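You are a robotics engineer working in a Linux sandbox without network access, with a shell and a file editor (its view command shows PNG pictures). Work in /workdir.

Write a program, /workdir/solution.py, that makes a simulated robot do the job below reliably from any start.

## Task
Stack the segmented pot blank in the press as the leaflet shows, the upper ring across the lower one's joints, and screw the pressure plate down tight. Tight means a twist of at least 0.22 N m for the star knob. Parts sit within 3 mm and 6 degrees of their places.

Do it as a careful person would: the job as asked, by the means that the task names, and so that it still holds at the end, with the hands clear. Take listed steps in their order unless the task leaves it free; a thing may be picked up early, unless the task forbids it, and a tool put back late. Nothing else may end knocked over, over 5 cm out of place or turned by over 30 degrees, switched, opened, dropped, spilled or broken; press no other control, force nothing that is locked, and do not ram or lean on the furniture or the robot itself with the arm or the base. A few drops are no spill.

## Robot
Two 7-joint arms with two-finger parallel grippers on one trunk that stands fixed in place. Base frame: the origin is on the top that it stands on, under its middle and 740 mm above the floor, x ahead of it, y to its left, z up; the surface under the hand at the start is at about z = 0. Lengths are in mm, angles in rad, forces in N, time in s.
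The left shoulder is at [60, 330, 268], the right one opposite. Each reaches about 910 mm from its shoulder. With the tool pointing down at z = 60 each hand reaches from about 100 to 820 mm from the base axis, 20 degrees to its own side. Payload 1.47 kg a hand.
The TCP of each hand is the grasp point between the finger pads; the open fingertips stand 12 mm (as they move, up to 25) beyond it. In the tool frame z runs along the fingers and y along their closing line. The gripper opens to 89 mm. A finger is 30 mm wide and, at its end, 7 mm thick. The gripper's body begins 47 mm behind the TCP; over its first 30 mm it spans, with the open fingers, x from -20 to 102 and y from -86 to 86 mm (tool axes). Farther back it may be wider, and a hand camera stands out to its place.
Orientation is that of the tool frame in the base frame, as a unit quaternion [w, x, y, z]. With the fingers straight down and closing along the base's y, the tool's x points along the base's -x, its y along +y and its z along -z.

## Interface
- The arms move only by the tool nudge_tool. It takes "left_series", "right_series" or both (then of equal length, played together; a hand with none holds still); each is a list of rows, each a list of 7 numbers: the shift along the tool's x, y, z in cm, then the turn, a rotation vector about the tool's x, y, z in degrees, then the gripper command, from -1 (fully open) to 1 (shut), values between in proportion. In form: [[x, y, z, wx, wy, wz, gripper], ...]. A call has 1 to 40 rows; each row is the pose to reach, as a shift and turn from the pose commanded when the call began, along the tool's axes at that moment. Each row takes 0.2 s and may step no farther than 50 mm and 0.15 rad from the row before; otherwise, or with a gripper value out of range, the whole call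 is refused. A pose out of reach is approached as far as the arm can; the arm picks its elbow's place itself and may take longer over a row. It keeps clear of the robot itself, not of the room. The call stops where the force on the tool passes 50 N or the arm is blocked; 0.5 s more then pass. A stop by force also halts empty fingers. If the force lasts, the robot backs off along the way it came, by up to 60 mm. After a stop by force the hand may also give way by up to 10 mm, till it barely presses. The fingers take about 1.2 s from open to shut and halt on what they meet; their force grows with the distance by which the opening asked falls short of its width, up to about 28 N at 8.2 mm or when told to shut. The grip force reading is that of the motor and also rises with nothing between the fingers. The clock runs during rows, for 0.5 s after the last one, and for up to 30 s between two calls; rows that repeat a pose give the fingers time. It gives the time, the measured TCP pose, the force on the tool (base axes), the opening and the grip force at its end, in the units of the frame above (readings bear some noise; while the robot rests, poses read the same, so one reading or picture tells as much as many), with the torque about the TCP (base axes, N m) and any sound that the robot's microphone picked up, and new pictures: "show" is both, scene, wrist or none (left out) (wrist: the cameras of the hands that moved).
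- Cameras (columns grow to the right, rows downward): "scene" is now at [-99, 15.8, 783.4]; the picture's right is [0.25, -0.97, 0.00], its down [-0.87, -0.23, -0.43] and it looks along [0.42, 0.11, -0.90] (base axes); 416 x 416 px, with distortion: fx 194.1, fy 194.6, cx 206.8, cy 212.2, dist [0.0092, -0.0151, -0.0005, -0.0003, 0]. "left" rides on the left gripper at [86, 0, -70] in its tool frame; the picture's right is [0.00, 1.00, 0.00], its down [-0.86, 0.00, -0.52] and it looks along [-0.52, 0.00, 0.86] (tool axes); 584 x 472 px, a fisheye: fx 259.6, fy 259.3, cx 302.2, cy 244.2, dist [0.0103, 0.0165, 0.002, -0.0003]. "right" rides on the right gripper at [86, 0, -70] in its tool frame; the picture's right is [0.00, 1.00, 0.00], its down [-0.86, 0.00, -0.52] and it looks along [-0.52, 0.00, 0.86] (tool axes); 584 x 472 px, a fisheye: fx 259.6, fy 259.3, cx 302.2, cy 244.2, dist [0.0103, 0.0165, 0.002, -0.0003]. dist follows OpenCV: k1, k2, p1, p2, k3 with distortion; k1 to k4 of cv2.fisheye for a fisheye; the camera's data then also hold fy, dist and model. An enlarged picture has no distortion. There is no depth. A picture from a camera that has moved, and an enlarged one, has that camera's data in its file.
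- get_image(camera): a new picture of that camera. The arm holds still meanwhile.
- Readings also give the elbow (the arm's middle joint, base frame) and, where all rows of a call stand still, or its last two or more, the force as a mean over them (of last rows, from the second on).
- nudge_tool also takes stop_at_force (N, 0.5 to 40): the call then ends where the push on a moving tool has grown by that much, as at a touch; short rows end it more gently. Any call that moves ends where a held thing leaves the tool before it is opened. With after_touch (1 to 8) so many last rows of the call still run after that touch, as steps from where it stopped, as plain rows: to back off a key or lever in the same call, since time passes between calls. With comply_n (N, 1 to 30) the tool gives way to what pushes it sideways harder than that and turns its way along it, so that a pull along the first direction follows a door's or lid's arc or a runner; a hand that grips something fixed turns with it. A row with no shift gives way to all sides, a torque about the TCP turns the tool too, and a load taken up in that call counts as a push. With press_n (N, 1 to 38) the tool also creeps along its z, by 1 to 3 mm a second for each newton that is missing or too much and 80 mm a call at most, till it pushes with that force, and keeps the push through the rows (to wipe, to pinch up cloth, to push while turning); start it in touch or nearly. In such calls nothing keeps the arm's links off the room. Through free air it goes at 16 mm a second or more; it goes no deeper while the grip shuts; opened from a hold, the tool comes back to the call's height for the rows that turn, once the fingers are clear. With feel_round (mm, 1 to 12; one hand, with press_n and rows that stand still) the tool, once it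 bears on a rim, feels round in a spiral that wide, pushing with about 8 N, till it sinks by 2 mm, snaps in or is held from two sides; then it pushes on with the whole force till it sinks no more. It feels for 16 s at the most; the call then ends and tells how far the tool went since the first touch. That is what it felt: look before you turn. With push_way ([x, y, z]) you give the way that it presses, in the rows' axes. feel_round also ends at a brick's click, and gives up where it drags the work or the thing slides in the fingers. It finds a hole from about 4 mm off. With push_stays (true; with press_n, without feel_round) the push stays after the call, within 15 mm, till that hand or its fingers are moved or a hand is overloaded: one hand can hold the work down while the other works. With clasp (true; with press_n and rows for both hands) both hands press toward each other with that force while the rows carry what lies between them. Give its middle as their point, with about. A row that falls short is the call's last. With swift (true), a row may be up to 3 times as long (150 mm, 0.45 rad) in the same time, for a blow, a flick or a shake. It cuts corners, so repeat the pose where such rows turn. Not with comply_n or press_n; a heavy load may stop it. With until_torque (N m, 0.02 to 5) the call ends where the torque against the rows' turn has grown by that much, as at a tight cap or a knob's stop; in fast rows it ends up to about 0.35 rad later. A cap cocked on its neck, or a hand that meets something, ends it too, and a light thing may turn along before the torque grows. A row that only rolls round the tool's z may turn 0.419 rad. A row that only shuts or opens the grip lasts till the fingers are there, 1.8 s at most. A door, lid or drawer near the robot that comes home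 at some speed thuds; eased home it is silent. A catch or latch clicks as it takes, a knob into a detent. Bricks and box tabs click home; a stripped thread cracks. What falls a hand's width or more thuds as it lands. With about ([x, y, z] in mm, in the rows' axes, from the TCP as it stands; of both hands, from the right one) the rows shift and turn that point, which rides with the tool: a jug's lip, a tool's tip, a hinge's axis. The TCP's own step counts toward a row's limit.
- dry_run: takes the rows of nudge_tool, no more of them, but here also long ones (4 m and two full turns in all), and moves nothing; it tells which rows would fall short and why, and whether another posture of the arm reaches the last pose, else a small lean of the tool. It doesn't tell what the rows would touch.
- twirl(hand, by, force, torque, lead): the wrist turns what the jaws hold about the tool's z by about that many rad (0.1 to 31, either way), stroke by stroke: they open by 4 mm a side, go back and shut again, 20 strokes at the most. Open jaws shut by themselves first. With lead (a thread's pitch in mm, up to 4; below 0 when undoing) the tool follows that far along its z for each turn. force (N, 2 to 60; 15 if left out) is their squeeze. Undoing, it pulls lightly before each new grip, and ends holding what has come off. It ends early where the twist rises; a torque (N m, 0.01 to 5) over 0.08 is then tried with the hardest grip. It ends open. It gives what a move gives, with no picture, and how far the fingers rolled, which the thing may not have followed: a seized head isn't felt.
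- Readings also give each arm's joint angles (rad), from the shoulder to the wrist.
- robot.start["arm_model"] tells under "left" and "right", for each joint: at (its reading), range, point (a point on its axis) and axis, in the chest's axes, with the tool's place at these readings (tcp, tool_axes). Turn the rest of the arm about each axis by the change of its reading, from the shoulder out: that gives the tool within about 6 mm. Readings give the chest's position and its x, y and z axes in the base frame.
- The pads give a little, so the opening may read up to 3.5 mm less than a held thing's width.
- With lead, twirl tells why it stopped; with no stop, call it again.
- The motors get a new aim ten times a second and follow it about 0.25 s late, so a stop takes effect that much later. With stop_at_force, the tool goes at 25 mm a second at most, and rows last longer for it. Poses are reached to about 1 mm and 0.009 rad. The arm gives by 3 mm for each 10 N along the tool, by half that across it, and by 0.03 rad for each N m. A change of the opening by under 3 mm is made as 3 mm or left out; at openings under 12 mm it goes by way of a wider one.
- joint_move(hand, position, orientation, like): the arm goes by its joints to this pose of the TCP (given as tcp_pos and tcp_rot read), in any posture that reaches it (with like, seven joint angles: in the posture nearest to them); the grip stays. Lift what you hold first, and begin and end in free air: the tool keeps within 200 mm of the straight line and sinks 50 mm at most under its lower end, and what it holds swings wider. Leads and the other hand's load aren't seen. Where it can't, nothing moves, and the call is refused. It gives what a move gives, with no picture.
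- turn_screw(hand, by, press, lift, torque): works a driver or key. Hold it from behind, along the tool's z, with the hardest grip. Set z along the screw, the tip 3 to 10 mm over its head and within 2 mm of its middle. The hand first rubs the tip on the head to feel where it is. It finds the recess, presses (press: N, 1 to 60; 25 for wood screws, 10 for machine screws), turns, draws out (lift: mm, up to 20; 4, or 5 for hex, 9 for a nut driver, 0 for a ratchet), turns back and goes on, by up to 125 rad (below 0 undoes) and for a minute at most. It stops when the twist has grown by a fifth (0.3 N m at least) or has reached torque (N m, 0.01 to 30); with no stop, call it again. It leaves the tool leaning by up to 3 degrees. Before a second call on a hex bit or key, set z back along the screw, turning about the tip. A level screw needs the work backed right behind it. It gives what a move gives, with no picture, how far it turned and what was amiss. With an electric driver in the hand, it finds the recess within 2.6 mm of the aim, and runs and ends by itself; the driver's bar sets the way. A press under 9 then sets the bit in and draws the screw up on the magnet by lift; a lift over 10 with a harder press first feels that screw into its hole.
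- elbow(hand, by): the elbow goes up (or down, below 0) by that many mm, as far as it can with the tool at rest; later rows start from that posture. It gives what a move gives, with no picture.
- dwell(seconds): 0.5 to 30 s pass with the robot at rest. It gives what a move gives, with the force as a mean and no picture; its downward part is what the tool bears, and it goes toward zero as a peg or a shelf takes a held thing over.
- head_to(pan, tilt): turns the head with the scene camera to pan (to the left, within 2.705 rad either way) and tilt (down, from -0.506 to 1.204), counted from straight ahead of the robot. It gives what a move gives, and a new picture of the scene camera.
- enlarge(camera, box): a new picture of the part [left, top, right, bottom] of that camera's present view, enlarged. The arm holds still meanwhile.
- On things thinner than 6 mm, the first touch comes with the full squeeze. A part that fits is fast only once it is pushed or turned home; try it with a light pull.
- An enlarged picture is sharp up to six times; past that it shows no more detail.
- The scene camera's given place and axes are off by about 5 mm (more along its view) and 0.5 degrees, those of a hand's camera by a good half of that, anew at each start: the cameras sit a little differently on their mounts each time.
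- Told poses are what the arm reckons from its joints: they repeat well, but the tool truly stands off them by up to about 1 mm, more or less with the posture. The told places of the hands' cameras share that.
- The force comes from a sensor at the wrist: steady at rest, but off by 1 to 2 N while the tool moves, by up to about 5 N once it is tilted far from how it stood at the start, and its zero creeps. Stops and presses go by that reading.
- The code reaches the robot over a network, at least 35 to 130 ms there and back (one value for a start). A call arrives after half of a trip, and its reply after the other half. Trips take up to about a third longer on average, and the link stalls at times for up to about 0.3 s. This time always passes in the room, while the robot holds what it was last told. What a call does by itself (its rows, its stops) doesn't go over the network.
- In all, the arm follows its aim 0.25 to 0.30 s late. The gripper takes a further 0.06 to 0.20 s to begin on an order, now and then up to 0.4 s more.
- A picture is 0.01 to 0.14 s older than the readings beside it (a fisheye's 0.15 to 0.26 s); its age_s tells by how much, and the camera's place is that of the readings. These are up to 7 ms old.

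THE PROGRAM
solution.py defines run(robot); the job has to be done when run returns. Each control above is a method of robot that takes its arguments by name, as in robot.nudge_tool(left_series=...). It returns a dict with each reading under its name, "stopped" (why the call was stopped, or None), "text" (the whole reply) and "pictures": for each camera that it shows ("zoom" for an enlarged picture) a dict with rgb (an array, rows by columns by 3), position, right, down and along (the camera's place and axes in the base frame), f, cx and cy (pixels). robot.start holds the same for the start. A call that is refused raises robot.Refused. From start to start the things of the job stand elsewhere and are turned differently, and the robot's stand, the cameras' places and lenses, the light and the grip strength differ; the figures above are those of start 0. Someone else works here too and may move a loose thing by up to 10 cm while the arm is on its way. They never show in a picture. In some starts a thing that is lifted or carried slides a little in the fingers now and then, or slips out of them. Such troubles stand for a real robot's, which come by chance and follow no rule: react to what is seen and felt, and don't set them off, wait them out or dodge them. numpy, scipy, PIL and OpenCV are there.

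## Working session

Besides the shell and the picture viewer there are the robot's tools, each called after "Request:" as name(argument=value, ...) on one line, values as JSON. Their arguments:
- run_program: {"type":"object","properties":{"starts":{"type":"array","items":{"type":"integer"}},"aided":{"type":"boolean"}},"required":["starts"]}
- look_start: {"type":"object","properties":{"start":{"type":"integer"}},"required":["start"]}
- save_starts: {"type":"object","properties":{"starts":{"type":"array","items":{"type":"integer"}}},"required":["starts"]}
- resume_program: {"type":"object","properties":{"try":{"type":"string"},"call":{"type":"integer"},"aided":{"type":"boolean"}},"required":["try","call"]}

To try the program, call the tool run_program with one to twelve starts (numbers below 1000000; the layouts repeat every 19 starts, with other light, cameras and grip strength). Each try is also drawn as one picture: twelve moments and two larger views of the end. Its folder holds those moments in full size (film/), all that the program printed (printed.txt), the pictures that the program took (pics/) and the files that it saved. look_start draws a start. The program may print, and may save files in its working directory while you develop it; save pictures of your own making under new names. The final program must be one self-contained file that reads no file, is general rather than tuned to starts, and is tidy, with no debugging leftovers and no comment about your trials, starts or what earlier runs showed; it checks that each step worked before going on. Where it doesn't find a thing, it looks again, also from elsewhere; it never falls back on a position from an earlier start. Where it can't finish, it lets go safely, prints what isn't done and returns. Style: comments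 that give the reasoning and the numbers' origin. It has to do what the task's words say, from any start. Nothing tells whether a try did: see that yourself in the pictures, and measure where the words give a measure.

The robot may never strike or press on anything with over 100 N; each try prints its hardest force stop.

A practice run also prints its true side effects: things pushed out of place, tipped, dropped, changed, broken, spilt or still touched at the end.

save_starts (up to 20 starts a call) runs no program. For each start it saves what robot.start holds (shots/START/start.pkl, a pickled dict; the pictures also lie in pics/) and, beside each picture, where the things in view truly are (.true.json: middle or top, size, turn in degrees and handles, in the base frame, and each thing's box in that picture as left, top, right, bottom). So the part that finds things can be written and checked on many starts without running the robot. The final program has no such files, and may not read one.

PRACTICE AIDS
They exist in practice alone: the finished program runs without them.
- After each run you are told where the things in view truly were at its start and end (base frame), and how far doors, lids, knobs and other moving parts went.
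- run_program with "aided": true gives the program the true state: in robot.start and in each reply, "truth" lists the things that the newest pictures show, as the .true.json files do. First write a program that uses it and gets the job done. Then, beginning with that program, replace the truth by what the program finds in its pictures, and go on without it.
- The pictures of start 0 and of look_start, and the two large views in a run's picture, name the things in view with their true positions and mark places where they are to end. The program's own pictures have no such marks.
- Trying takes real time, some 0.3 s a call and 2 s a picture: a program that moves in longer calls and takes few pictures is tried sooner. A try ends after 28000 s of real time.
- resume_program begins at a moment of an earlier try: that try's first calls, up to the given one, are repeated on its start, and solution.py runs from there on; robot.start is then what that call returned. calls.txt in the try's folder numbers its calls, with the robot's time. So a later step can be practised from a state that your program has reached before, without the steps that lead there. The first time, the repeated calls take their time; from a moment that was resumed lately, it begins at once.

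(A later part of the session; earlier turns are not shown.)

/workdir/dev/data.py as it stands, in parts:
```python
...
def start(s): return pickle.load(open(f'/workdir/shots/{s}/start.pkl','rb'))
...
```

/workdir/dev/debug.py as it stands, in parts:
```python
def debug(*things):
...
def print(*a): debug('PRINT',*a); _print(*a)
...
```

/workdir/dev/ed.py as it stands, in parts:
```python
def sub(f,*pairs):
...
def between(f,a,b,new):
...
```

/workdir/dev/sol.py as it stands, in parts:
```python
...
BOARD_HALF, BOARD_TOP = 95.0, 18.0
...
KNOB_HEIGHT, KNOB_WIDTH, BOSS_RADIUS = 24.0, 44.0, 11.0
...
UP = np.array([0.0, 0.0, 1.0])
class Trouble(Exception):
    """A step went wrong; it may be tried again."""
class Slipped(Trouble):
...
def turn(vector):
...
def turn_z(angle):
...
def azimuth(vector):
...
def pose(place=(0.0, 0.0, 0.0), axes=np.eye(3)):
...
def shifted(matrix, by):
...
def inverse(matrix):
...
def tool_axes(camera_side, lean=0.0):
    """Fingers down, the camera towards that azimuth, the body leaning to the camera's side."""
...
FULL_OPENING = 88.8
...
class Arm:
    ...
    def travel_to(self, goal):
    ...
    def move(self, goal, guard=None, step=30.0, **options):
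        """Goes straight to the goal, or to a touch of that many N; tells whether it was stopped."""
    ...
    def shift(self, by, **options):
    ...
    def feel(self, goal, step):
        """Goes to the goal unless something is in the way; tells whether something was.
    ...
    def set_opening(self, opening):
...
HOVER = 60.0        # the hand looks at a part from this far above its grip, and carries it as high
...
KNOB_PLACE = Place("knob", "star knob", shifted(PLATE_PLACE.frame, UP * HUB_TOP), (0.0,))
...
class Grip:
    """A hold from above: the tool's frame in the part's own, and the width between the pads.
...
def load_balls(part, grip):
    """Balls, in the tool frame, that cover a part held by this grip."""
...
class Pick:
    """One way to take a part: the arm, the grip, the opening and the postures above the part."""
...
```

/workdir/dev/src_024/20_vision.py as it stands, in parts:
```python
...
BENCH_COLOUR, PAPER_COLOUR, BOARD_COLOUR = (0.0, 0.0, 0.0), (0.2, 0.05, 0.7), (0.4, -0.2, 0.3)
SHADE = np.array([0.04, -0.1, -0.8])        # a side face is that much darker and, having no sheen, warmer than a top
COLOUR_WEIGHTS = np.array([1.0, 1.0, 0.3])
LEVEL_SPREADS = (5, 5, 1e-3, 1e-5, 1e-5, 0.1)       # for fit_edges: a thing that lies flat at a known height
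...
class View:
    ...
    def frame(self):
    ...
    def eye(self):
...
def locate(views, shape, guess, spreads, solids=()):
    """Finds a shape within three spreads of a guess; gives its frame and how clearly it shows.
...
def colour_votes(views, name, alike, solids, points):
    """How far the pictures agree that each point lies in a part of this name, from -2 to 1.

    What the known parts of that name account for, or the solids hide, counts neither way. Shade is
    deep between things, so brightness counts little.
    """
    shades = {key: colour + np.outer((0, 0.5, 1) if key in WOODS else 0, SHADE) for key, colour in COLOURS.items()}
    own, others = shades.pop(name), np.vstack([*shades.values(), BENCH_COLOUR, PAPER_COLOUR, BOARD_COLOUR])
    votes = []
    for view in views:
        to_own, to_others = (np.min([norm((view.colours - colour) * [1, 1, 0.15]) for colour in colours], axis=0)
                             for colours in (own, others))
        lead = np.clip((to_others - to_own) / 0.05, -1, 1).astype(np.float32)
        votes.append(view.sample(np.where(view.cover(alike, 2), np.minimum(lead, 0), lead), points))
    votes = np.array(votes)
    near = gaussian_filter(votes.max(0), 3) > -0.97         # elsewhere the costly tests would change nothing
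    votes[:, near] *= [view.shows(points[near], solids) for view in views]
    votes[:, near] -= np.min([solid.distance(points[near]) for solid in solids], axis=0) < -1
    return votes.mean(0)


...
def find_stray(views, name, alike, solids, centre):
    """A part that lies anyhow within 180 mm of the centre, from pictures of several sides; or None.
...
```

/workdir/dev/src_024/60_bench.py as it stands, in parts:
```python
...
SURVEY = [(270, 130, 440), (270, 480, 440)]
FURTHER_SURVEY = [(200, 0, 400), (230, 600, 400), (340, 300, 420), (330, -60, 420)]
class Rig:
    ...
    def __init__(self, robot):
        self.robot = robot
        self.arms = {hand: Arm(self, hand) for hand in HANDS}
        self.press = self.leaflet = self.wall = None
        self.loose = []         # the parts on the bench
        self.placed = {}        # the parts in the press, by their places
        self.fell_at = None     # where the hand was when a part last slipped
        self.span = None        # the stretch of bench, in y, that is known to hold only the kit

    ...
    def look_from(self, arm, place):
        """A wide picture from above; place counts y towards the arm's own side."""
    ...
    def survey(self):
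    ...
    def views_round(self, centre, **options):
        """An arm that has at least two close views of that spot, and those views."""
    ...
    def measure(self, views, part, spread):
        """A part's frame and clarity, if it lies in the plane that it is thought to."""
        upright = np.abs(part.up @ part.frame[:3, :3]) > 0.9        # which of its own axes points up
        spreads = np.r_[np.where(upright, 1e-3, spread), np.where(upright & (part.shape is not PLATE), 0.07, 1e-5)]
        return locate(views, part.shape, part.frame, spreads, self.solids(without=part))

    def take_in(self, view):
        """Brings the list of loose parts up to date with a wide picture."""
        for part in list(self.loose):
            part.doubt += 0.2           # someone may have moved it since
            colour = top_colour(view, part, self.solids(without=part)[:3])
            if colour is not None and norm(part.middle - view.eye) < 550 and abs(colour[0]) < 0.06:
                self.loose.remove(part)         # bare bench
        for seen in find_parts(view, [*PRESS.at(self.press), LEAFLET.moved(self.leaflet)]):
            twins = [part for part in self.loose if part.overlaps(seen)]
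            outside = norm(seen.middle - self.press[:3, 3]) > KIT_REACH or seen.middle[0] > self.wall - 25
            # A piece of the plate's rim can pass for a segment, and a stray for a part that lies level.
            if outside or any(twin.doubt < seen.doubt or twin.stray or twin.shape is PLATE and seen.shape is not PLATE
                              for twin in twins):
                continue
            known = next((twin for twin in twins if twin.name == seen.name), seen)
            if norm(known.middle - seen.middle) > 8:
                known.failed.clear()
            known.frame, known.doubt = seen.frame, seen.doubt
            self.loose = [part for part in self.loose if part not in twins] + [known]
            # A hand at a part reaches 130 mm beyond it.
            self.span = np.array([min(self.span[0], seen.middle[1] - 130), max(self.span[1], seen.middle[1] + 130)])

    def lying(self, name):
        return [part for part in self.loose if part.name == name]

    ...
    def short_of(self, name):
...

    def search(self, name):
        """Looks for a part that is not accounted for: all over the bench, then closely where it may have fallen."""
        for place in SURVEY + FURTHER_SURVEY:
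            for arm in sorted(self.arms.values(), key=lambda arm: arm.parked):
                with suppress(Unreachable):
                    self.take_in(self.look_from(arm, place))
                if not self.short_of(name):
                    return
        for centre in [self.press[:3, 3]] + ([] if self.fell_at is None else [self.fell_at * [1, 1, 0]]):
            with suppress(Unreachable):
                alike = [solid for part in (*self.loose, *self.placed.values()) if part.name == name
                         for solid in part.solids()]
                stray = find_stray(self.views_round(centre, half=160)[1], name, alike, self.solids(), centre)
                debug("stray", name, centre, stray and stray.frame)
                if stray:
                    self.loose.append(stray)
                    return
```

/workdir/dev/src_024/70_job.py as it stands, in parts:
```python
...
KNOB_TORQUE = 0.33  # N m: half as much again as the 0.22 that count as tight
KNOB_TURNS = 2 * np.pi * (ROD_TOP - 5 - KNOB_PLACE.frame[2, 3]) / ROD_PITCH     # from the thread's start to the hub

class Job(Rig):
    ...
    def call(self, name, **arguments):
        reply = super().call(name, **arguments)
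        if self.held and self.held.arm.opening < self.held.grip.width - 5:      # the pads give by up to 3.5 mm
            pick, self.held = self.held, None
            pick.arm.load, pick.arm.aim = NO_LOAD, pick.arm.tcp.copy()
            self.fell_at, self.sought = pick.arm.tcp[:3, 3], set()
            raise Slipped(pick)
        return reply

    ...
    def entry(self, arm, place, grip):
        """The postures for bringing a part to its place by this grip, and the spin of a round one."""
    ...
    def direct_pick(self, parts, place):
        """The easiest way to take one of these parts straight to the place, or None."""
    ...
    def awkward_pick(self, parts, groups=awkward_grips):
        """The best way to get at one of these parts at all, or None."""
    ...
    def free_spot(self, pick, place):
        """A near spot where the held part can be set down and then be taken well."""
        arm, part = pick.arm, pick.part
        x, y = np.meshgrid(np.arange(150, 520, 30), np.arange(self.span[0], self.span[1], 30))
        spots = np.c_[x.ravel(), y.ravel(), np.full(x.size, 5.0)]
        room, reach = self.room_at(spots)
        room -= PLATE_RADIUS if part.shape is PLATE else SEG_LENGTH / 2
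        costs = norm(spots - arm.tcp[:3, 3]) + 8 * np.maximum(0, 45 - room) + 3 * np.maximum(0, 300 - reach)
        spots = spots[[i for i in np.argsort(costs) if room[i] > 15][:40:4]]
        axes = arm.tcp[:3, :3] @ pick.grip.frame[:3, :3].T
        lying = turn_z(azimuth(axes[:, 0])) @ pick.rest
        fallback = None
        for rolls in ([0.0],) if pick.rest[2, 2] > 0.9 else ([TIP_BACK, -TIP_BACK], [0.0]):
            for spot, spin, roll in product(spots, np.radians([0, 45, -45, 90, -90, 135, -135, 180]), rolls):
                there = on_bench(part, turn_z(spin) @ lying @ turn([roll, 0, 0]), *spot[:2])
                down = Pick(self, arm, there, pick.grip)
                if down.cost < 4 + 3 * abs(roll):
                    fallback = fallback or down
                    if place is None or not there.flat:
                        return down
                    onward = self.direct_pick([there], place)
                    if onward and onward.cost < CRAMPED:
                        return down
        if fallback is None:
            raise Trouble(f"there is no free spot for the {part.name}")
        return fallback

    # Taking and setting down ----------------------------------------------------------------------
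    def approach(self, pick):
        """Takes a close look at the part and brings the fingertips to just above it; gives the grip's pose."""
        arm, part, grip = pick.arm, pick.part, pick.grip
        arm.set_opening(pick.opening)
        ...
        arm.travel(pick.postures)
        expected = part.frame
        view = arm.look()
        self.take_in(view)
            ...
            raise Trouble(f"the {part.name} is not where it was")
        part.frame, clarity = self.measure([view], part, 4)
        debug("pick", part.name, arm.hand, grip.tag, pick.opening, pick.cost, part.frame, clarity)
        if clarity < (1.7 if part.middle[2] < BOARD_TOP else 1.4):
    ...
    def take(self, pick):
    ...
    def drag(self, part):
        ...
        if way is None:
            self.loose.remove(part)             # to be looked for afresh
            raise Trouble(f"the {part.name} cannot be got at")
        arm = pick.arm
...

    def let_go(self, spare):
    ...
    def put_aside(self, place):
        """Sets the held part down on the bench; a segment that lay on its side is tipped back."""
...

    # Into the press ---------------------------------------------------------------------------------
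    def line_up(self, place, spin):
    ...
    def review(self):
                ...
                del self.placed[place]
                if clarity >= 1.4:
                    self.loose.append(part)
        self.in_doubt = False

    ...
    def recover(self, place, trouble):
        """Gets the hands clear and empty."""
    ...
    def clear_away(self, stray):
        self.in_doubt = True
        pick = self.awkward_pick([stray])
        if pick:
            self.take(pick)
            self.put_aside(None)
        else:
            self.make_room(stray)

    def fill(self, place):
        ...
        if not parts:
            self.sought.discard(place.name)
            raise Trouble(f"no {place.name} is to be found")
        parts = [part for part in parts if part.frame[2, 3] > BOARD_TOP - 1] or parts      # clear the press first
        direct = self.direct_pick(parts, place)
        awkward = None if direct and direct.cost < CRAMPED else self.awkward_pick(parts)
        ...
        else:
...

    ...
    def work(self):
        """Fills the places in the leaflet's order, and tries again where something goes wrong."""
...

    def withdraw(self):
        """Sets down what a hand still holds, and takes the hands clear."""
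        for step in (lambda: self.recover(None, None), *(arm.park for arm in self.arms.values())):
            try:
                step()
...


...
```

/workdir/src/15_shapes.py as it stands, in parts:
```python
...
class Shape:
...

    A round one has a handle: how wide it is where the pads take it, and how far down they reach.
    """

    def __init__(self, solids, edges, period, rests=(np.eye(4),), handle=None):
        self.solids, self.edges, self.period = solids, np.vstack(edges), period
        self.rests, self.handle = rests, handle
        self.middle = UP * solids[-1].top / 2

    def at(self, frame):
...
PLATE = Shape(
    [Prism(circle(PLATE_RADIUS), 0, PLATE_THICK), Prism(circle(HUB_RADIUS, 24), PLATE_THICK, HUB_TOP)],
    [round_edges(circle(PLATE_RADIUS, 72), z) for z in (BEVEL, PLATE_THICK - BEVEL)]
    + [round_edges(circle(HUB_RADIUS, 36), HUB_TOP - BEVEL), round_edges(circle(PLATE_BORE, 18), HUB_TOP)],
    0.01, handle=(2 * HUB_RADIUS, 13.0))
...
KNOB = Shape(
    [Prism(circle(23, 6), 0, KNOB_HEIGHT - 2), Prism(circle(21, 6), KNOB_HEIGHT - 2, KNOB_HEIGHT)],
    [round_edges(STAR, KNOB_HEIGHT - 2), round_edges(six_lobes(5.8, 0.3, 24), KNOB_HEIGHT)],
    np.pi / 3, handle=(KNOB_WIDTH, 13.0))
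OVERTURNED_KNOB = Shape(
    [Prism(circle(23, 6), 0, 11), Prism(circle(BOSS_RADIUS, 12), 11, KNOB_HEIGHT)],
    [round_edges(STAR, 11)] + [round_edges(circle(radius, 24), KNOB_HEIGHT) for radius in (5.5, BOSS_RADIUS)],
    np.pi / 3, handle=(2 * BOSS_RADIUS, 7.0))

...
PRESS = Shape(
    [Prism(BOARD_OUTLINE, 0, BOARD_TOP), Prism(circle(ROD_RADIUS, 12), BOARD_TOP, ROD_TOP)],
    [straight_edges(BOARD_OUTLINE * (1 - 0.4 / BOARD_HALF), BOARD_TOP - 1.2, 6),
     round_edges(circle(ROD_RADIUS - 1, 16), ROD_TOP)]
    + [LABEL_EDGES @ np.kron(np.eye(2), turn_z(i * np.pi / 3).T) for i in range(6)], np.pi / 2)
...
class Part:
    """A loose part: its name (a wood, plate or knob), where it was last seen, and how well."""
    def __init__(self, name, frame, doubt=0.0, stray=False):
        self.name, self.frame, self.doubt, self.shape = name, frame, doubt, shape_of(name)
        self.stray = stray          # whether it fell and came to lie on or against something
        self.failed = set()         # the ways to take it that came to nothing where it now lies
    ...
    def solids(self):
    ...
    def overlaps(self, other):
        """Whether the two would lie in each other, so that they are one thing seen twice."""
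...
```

```bash
cd /workdir && python - <<'E'
import sys; sys.path.insert(0,'dev')
from ed import *
sub('60_bench.py',
('''        self.fell_at = None     # where the hand was when a part last slipped
''','''        self.dismissed = []     # what passed for a part from afar, but not at close hand
        self.fell_at = None     # where the hand was when a part last slipped
'''),
('''        return locate(views, part.shape, part.frame, spreads, self.solids(without=part))
''','''        frame, clarity = locate(views, part.shape, part.frame, spreads, self.solids(without=part))
        return frame, clarity * part.shape.faintness

    def measure_either_way_up(self, views, part, spread):
        """Settles a part's frame, and for the knob which way up it lies; gives its clarity."""
        found = []
        for part.shape in (KNOB, OVERTURNED_KNOB) if part.name == "knob" else (part.shape,):
            found.append((*self.measure(views, part, spread), part.shape))
        part.frame, clarity, part.shape = max(found, key=lambda entry: entry[1])
        return clarity
'''),
('''            # A piece of the plate's rim can pass for a segment, and a stray for a part that lies level.
            if outside or any(twin.doubt < seen.doubt or twin.stray or twin.shape is PLATE and seen.shape is not PLATE
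                              for twin in twins):
                continue
''','''            dismissed = any(part.name == seen.name and part.overlaps(seen) for part in self.dismissed)
            # A piece of the plate's rim can pass for a segment, and a stray for a part that lies level.
            if outside or dismissed or any(twin.doubt < seen.doubt or twin.stray
                                           or twin.shape is PLATE and seen.shape is not PLATE for twin in twins):
                continue
'''),
('''    def lying(self, name):''','''    def dismiss(self, part):
        self.loose.remove(part)
        self.dismissed.append(part)

    def lying(self, name):'''))
between('60_bench.py','    def search(self, name):',None,'''    def hunt(self, name, centre):
        """Looks closely round a spot for a part that lies anyhow."""
        with suppress(Unreachable):
            views = self.views_round(centre * [1, 1, 0], half=160)[1]
            names = ("plate", "maple") if name == "plate" else (name,)
            alike = [solid for part in (*self.loose, *self.placed.values()) if part.name in names
                     for solid in part.solids()] + PRESS.at(self.press)[:name == "plate"]
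            stray = find_stray(views, name, alike, self.solids(), centre)
            debug("stray", name, centre, stray and stray.frame)
            self.loose += [stray] if stray else []

    def search(self, name):
        """Looks for a part that is not accounted for: all over the bench, then closely where it may have fallen."""
        for place in SURVEY + FURTHER_SURVEY:
            for arm in sorted(self.arms.values(), key=lambda arm: arm.parked):
                with suppress(Unreachable):
                    self.take_in(self.look_from(arm, place))
                if not self.short_of(name):
                    return
        for centre in (self.press[:3, 3], self.fell_at):
            if centre is not None and self.short_of(name):
                self.hunt(name, centre)
''')
sub('15_shapes.py',
('''    A round one has a handle: how wide it is where the pads take it, and how far down they reach.
    """

    def __init__(self, solids, edges, period, rests=(np.eye(4),), handle=None):
        self.solids, self.edges, self.period = solids, np.vstack(edges), period
        self.rests, self.handle = rests, handle
''','''    A round one has a handle: how wide it is where the pads take it, and how far down they reach.
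    The faintness makes up for edges that show less than most do.
    """

    def __init__(self, solids, edges, period, rests=(np.eye(4),), handle=None, faintness=1.0):
        self.solids, self.edges, self.period = solids, np.vstack(edges), period
        self.rests, self.handle, self.faintness = rests, handle, faintness
'''),
("np.pi / 3, handle=(2 * BOSS_RADIUS, 7.0))","np.pi / 3, handle=(2 * BOSS_RADIUS, 7.0), faintness=1.18)"))
sub('20_vision.py',
('''    own, others = shades.pop(name), np.vstack([*shades.values(), BENCH_COLOUR, PAPER_COLOUR, BOARD_COLOUR])
''','''    shades["board"] = [BOARD_COLOUR]
    own = np.vstack([shades.pop(key) for key in LOOKS_LIKE.get(name, [name])])
    others = np.vstack([*shades.values(), BENCH_COLOUR, PAPER_COLOUR])
'''),
('''COLOUR_WEIGHTS = np.array''','''LOOKS_LIKE = {"plate": ("plate", "maple", "board")}     # when it lies aslant, no colour tells it from these
COLOUR_WEIGHTS = np.array'''),
("    What the known parts of that name account for, or the solids hide, counts neither way. Shade is\n    deep between things, so brightness counts little.",
 "    What the known things that look alike account for, or the solids hide, counts neither way. Shade\n    is deep between things, so brightness counts little."))
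sub('60_bench.py',
('''            names = ("plate", "maple") if name == "plate" else (name,)
            alike = [solid for part in (*self.loose, *self.placed.values()) if part.name in names
                     for solid in part.solids()] + PRESS.at(self.press)[:name == "plate"]
''','''            names = LOOKS_LIKE.get(name, [name])
            alike = [solid for part in (*self.loose, *self.placed.values()) if part.name in names
                     for solid in part.solids()] + PRESS.at(self.press) * ("board" in names)
'''))
sub('70_job.py',
('''KNOB_TURNS = ''','''MEETING = (340.0, 0.0, 260.0)       # both hands get there level, well above the rod and short of the leaflet
KNOB_TURNS = '''),
("            self.fell_at, self.sought = pick.arm.tcp[:3, 3], set()\n","            self.fell_at, self.sought, self.dismissed = pick.arm.tcp[:3, 3], set(), []\n"),
('''        spots = spots[[i for i in np.argsort(costs) if room[i] > 15][:40:4]]
''','''        free = [i for i in np.argsort(costs) if room[i] > 15]
        spots = spots[free[:40:4] + free[40::12]]           # the nearest may all suit only the other arm
'''),
('''        fallback = None
''','''        tried = []
'''),
('''                if down.cost < 4 + 3 * abs(roll):
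                    fallback = fallback or down
                    if place''','''                tried.append(down)
                if down.cost < 4 + 3 * abs(roll):
                    if place'''),
('''        if fallback is None:
            raise Trouble(f"there is no free spot for the {part.name}")
        return fallback
''','''        if not any(down.postures for down in tried):
            raise Trouble(f"there is no free spot for the {part.name}")
        return min(tried, key=lambda down: down.cost)
'''),
('''        expected = part.frame
''','''        expected, shape = part.frame, part.shape
'''),
('''        part.frame, clarity = self.measure([view], part, 4)
        debug("pick"''','''        clarity = self.measure_either_way_up([view], part, 4)
        debug("pick"'''),
('''            self.loose.remove(part)
            raise Trouble(f"what lies there is no {part.name}")
''','''            self.dismiss(part)
            if not part.stray:
                self.hunt(part.name, part.middle)           # it may lean on something
            raise Trouble(f"what lies there is no {part.name}, or lies aslant")
        if part.shape is not shape:
            part.stray = True
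            part.failed.clear()
            raise Trouble(f"the {part.name} lies the other way up")
'''),
('''            self.loose.remove(part)             # to be looked for afresh
''','''            self.dismiss(part)
'''),
('''    # Into the press ---''','''    def turn_over(self):
        """Passes the knob, held by its boss, to the other hand, which takes its star from the far side."""
        giver, grip = self.held.arm, self.held.grip
        taker, side = giver.other, azimuth(grip.frame[:3, 0])
        quarter = np.pi / 2 * np.sign(taker.kinematics.shoulder[1])         # the star to the taker, the cameras up
        giver.travel_to(pose(MEETING, turn([quarter, 0, 0]) @ turn_z(quarter - side)) @ grip.frame)
        knob = Part("knob", pose(MEETING))
        pick = Pick(self, taker, knob, Grip(knob, -side, 0.0))
        tool = giver.tcp @ inverse(grip.frame) @ pose(KNOB_HEIGHT * UP, turn([np.pi, 0, 0])) @ pick.grip.frame
        back = pose(-HOVER * UP)
        taker.set_opening(FULL_OPENING)
        giver.parked = True         # it stays there while the other arm comes
        try:
            taker.travel_to(tool @ back)
        finally:
            giver.parked = False
        if not taker.feel(tool, step=5):
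            taker.set_opening(0)
        debug("passed", taker.opening, inverse(tool) @ taker.tcp, taker.force, giver.force)
        if abs(taker.opening - KNOB_WIDTH) > 4:
            taker.set_opening(FULL_OPENING)
            taker.move(tool @ back)
            raise Trouble("the other hand missed the knob")
        self.let_go(17)
        self.held, taker.load = pick, load_balls(knob, pick.grip.frame)
        giver.move(giver.aim @ back, step=10)

    # Into the press ---'''),
('''                if clarity >= 1.4:
                    self.loose.append(part)
''','''                if clarity >= 1.4:
                    self.loose.append(Part(part.name, part.frame, stray=True))
'''),
('''        self.in_doubt = True
        pick = self.awkward_pick([stray])
        if pick:
            self.take(pick)
''','''        self.in_doubt = True
        pick = self.awkward_pick([stray])
        if pick:
            self.take(pick)
            if stray.shape is OVERTURNED_KNOB:
                self.turn_over()
'''),
('''            self.sought.discard(place.name)
''','''            self.sought, self.dismissed = self.sought - {place.name}, []
'''),
('''        parts = [part for part in parts if part.frame[2, 3] > BOARD_TOP - 1] or parts      # clear the press first
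''',''),
('''    def withdraw(self):
        """Sets down what a hand still holds, and takes the hands clear."""
        for step in (lambda: self.recover(None, None), *(arm.park for arm in self.arms.values())):
''','''    def set_down_here(self):
        if self.held:
            arm = self.held.arm
            arm.feel(shifted(arm.aim, -arm.aim[2, 3] * UP), step=10)
            self.let_go(17)
            arm.shift(HOVER * UP)

    def withdraw(self):
        """Sets down what a hand still holds, on a free spot or else where it is, and takes the hands clear."""
        for step in (lambda: self.recover(None, None), self.set_down_here, *(arm.park for arm in self.arms.values())):
'''))
sub('15_shapes.py',("self.stray = stray          # whether it fell and came to lie on or against something","self.stray = stray          # whether it lies on or against something, or the wrong way up"))
E
cat > dev/drops5.py <<'E'
def _true(T,name):
    T=T['things'] if isinstance(T,dict) else T
    return next((t for t in T if name in t['name']),None)
def run(robot):
    job=Job(robot); job.survey()
    rng=np.random.default_rng(int(abs(robot.start['left_tcp_pos'][0]*1000+robot.start['right_tcp_pos'][1]*77)))
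    trouble=None; drops=0
    job.to_do=lambda:[KNOB_PLACE]
    def fill(place):
        nonlocal drops
        parts=job.lying('knob')
        pick=job.direct_pick(parts,KNOB_PLACE) or job.awkward_pick(parts)
        job.take(pick); arm=pick.arm
        drops+=1
        if drops>3:
            job.put_aside(None); raise KeyError
        down=job.free_spot(pick,None); spot=down.part.middle
        arm.travel_to(pose(spot+rng.uniform(90,170)*UP,tool_axes(rng.uniform(0,7),rng.uniform(-.15,.15)))); job.let_go(40)
        debug('DROP',spot); job.fell_at,job.sought=arm.tcp[:3,3],set()
        raise Slipped(pick)
    job.fill=fill
    globals()['TRIES']=30
    try: job.work()
    except KeyError: print('done')
    except Trouble as e: print('gave up',e)
    job.withdraw()
E
dev/build.sh dev/debug.py dev/drops5.py
```

```text
(no output)
```

Request:
run_program(starts=[0,5,12,13])

```text
start 0: the program ran to its end; ended at 359 s after 231 calls; force stops 0; side effects: none; picture: runs/025_start0/film.png
truly, at the start (base frame, mm): walnut segment middle [159.0, 233.0, 11.0], turned 84.0 degrees; walnut segment middle [456.0, -66.0, 11.0], turned 136.0 degrees; maple segment middle [190.0, 137.0, 11.0], turned -125.0 degrees; maple segment middle [236.0, -57.0, 11.0], turned -82.0 degrees; padauk segment middle [352.0, 35.0, 11.0], turned -105.0 degrees; padauk segment middle [115.0, 431.0, 11.0], turned 113.0 degrees; walnut segment middle [222.0, -144.0, 11.0], turned 136.0 degrees; walnut segment middle [104.0, 146.0, 11.0], turned 39.0 degrees; maple segment middle [217.0, 633.0, 11.0], turned -6.0 degrees; maple segment middle [423.0, 31.0, 11.0], turned -40.0 degrees; padauk segment middle [321.0, 406.0, 11.0], turned -30.0 degrees; padauk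 segment middle [368.0, 481.0, 11.0], turned -141.0 degrees; pressure plate middle [311.0, -281.0, 16.0], turned -23.0 degrees; star knob middle [408.0, 349.0, 12.0], turned 141.0 degrees; leaflet middle [631.0, 221.0, 133.0], turned -90.0 degrees
truly, at the end (base frame, mm): walnut segment middle [159.0, 233.0, 11.0], turned 84.0 degrees; walnut segment middle [456.0, -66.0, 11.0], turned 136.0 degrees; maple segment middle [190.0, 137.0, 11.0], turned -125.0 degrees; maple segment middle [236.0, -57.0, 11.0], turned -82.0 degrees; padauk segment middle [352.0, 35.0, 11.0], turned -105.0 degrees; padauk segment middle [115.0, 431.0, 11.0], turned 113.0 degrees; walnut segment middle [222.0, -144.0, 11.0], turned 136.0 degrees; walnut segment middle [104.0, 146.0, 11.0], turned 39.0 degrees; maple segment middle [423.0, 31.0, 11.0], turned -40.0 degrees; padauk segment middle [321.0, 406.0, 11.0], turned -30.0 degrees; padauk segment middle [368.0, 481.0, 11.0], turned -141.0 degrees; pressure plate middle [311.0, -281.0, 16.0], turned -23.0 degrees; star knob middle [360.0, -114.0, 12.0], turned 121.0 degrees
At the star knob: the fingers missed the knob.
At the star knob: the knob is not where it was.
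At the star knob: the knob slipped out of the fingers.
At the star knob: the knob lies the other way up.
At the star knob: the knob slipped out of the fingers.
At the star knob: the knob slipped out of the fingers.
At the star knob: the knob lies the other way up.
done

start 5: the program crashed; ended at 693 s after 359 calls; force stops 0; side effects: none; picture: runs/025_start5/film.png
truly, at the start (base frame, mm): walnut segment middle [200.0, 358.0, 11.0], turned 149.0 degrees; walnut segment middle [129.0, -160.0, 11.0], turned 132.0 degrees; maple segment middle [273.0, 533.0, 11.0], turned -142.0 degrees; maple segment middle [193.0, -75.0, 11.0], turned 164.0 degrees; padauk segment middle [293.0, -38.0, 11.0], turned -71.0 degrees; padauk segment middle [444.0, 386.0, 11.0], turned -139.0 degrees; walnut segment middle [395.0, -88.0, 11.0], turned 82.0 degrees; walnut segment middle [458.0, 19.0, 11.0], turned -42.0 degrees; maple segment middle [437.0, 630.0, 11.0], turned 92.0 degrees; maple segment middle [200.0, 198.0, 11.0], turned 81.0 degrees; padauk segment middle [426.0, 498.0, 11.0], turned -167.0 degrees; padauk segment middle [280.0, 465.0, 11.0], turned 177.0 degrees; pressure plate middle [382.0, -220.0, 16.0], turned 94.0 degrees; star knob middle [341.0, 384.0, 12.0], turned 81.0 degrees; leaflet middle [624.0, 190.0, 133.0], turned -90.0 degrees
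truly, at the end (base frame, mm): walnut segment middle [200.0, 358.0, 11.0], turned 149.0 degrees; walnut segment middle [129.0, -160.0, 11.0], turned 132.0 degrees; maple segment middle [273.0, 533.0, 11.0], turned -142.0 degrees; maple segment middle [193.0, -75.0, 11.0], turned 164.0 degrees; padauk segment middle [293.0, -38.0, 11.0], turned -71.0 degrees; padauk segment middle [444.0, 386.0, 11.0], turned -139.0 degrees; walnut segment middle [395.0, -88.0, 11.0], turned 82.0 degrees; walnut segment middle [458.0, 19.0, 11.0], turned -42.0 degrees; maple segment middle [441.0, 630.0, 11.0], turned 95.0 degrees; maple segment middle [200.0, 198.0, 11.0], turned 81.0 degrees; padauk segment middle [425.0, 500.0, 11.0], turned -169.0 degrees; padauk segment middle [268.0, 469.0, 11.0], turned -167.0 degrees; pressure plate middle [382.0, -220.0, 16.0], turned 94.0 degrees; star knob middle [413.0, 620.0, 22.0], turned 54.0 degrees; leaflet middle [624.0, 190.0, 133.0], turned -90.0 degrees; cork guard middle [275.0, 835.0, 12.0], turned 90.0 degrees
At the star knob: the fingers missed the knob.
At the star knob: the knob is not where it was.
At the star knob: the knob slipped out of the fingers.
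At the star knob: what lies there is no knob, or lies aslant.
At the star knob: what lies there is no knob, or lies aslant.
At the star knob: the knob lies the other way up.
At the star knob: what lies there is no knob, or lies aslant.
At the star knob: the knob lies the other way up.
At the star knob: the fingers missed the knob.
At the star knob: the knob is not where it was.
At the star knob: the knob slipped out of the fingers.
Traceback (most recent call last):
  File "solution.py", line 2048, in run
    try: job.work()
         ~~~~~~~~^^
  File "solution.py", line 1952, in work
    self.next_step(place)
    ~~~~~~~~~~~~~~^^^^^^^
  File "solution.py", line 1938, in next_step
    self.fill(place)
    ~~~~~~~~~^^^^^^^
  File "solution.py", line 2038, in fill
    job.take(pick); arm=pick.arm
    ~~~~~~~~^^^^^^
  File "solution.py", line 1636, in take
    arm, part, grip = pick.arm, pick.part, pick.grip
                      ^^^^^^^^
AttributeError: 'NoneType' object has no attribute 'arm'

start 12: the program ran to its end; ended at 486 s after 296 calls; force stops 0; side effects: none; picture: runs/025_start12/film.png
truly, at the start (base frame, mm): walnut segment middle [163.0, 263.0, 11.0], turned 10.0 degrees; walnut segment middle [434.0, -184.0, 11.0], turned -54.0 degrees; maple segment middle [214.0, 126.0, 11.0], turned -88.0 degrees; maple segment middle [276.0, -340.0, 11.0], turned -70.0 degrees; padauk segment middle [300.0, -239.0, 11.0], turned -7.0 degrees; padauk segment middle [421.0, 157.0, 11.0], turned 130.0 degrees; walnut segment middle [268.0, -147.0, 11.0], turned 119.0 degrees; walnut segment middle [190.0, -266.0, 11.0], turned 55.0 degrees; maple segment middle [311.0, 142.0, 11.0], turned 59.0 degrees; maple segment middle [135.0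, 2.0, 11.0], turned -122.0 degrees; padauk segment middle [79.0, 114.0, 11.0], turned 33.0 degrees; padauk segment middle [293.0, 417.0, 11.0], turned -172.0 degrees; pressure plate middle [456.0, -439.0, 16.0], turned -109.0 degrees; star knob middle [372.0, 270.0, 12.0], turned 74.0 degrees; leaflet middle [621.0, -79.0, 133.0], turned -92.0 degrees
truly, at the end (base frame, mm): walnut segment middle [163.0, 263.0, 11.0], turned 10.0 degrees; walnut segment middle [434.0, -184.0, 11.0], turned -54.0 degrees; maple segment middle [214.0, 126.0, 11.0], turned -88.0 degrees; maple segment middle [276.0, -340.0, 11.0], turned -70.0 degrees; padauk segment middle [300.0, -239.0, 11.0], turned -7.0 degrees; padauk segment middle [414.0, 142.0, 11.0], turned 167.0 degrees; walnut segment middle [268.0, -147.0, 11.0], turned 119.0 degrees; walnut segment middle [190.0, -266.0, 11.0], turned 55.0 degrees; maple segment middle [311.0, 142.0, 11.0], turned 59.0 degrees; maple segment middle [135.0, 2.0, 11.0], turned -122.0 degrees; padauk segment middle [79.0, 114.0, 11.0], turned 33.0 degrees; padauk segment middle [293.0, 417.0, 11.0], turned -172.0 degrees; pressure plate middle [456.0, -439.0, 16.0], turned -109.0 degrees; star knob middle [359.0, 269.0, 12.0], turned -108.0 degrees; cork guard middle [275.0, 745.0, 12.0], turned 90.0 degrees; cork guard middle [275.0, 690.0, 12.0], turned 90.0 degrees
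At the star knob: the knob slipped out of the fingers.
At the star knob: the knob lies the other way up.
At the star knob: the knob slipped out of the fingers.
At the star knob: the knob lies the other way up.
At the star knob: the knob slipped out of the fingers.
At the star knob: the knob lies the other way up.
At the star knob: the other hand missed the knob.
At the star knob: the knob lies the other way up.
done

start 13: the program ran to its end; ended at 375 s after 232 calls; force stops 0; side effects: none; picture: runs/025_start13/film.png
truly, at the start (base frame, mm): walnut segment middle [220.0, 170.0, 11.0], turned -151.0 degrees; walnut segment middle [76.0, -196.0, 11.0], turned -149.0 degrees; maple segment middle [177.0, 398.0, 11.0], turned 67.0 degrees; maple segment middle [17.0, -105.0, 11.0], turned -115.0 degrees; padauk segment middle [352.0, -199.0, 11.0], turned 33.0 degrees; padauk segment middle [116.0, 189.0, 11.0], turned -122.0 degrees; walnut segment middle [144.0, -113.0, 11.0], turned -71.0 degrees; walnut segment middle [347.0, -115.0, 11.0], turned 67.0 degrees; maple segment middle [346.0, 301.0, 11.0], turned -178.0 degrees; maple segment middle [375.0, 217.0, 11.0], turned -104.0 degrees; padauk segment middle [437.0, 297.0, 11.0], turned 83.0 degrees; padauk segment middle [139.0, 10.0, 11.0], turned 8.0 degrees; pressure plate middle [270.0, -444.0, 16.0], turned -36.0 degrees; star knob middle [431.0, 515.0, 12.0], turned -123.0 degrees; leaflet middle [555.0, 2.0, 133.0], turned -90.0 degrees
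truly, at the end (base frame, mm): walnut segment middle [220.0, 170.0, 11.0], turned -151.0 degrees; walnut segment middle [76.0, -196.0, 11.0], turned -149.0 degrees; maple segment middle [177.0, 398.0, 11.0], turned 67.0 degrees; maple segment middle [17.0, -105.0, 11.0], turned -115.0 degrees; padauk segment middle [352.0, -199.0, 11.0], turned 33.0 degrees; padauk segment middle [116.0, 189.0, 11.0], turned -122.0 degrees; walnut segment middle [144.0, -113.0, 11.0], turned -71.0 degrees; walnut segment middle [347.0, -115.0, 11.0], turned 67.0 degrees; maple segment middle [346.0, 301.0, 11.0], turned -178.0 degrees; maple segment middle [375.0, 217.0, 11.0], turned -104.0 degrees; padauk segment middle [437.0, 297.0, 11.0], turned 83.0 degrees; padauk segment middle [139.0, 10.0, 11.0], turned 8.0 degrees; pressure plate middle [270.0, -444.0, 16.0], turned -36.0 degrees; star knob middle [360.0, -305.0, 12.0], turned -179.0 degrees
At the star knob: the knob slipped out of the fingers.
At the star knob: the knob is not where it was.
At the star knob: the knob lies the other way up.
At the star knob: the knob slipped out of the fingers.
At the star knob: the knob slipped out of the fingers.
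At the star knob: the knob lies the other way up.
done
```

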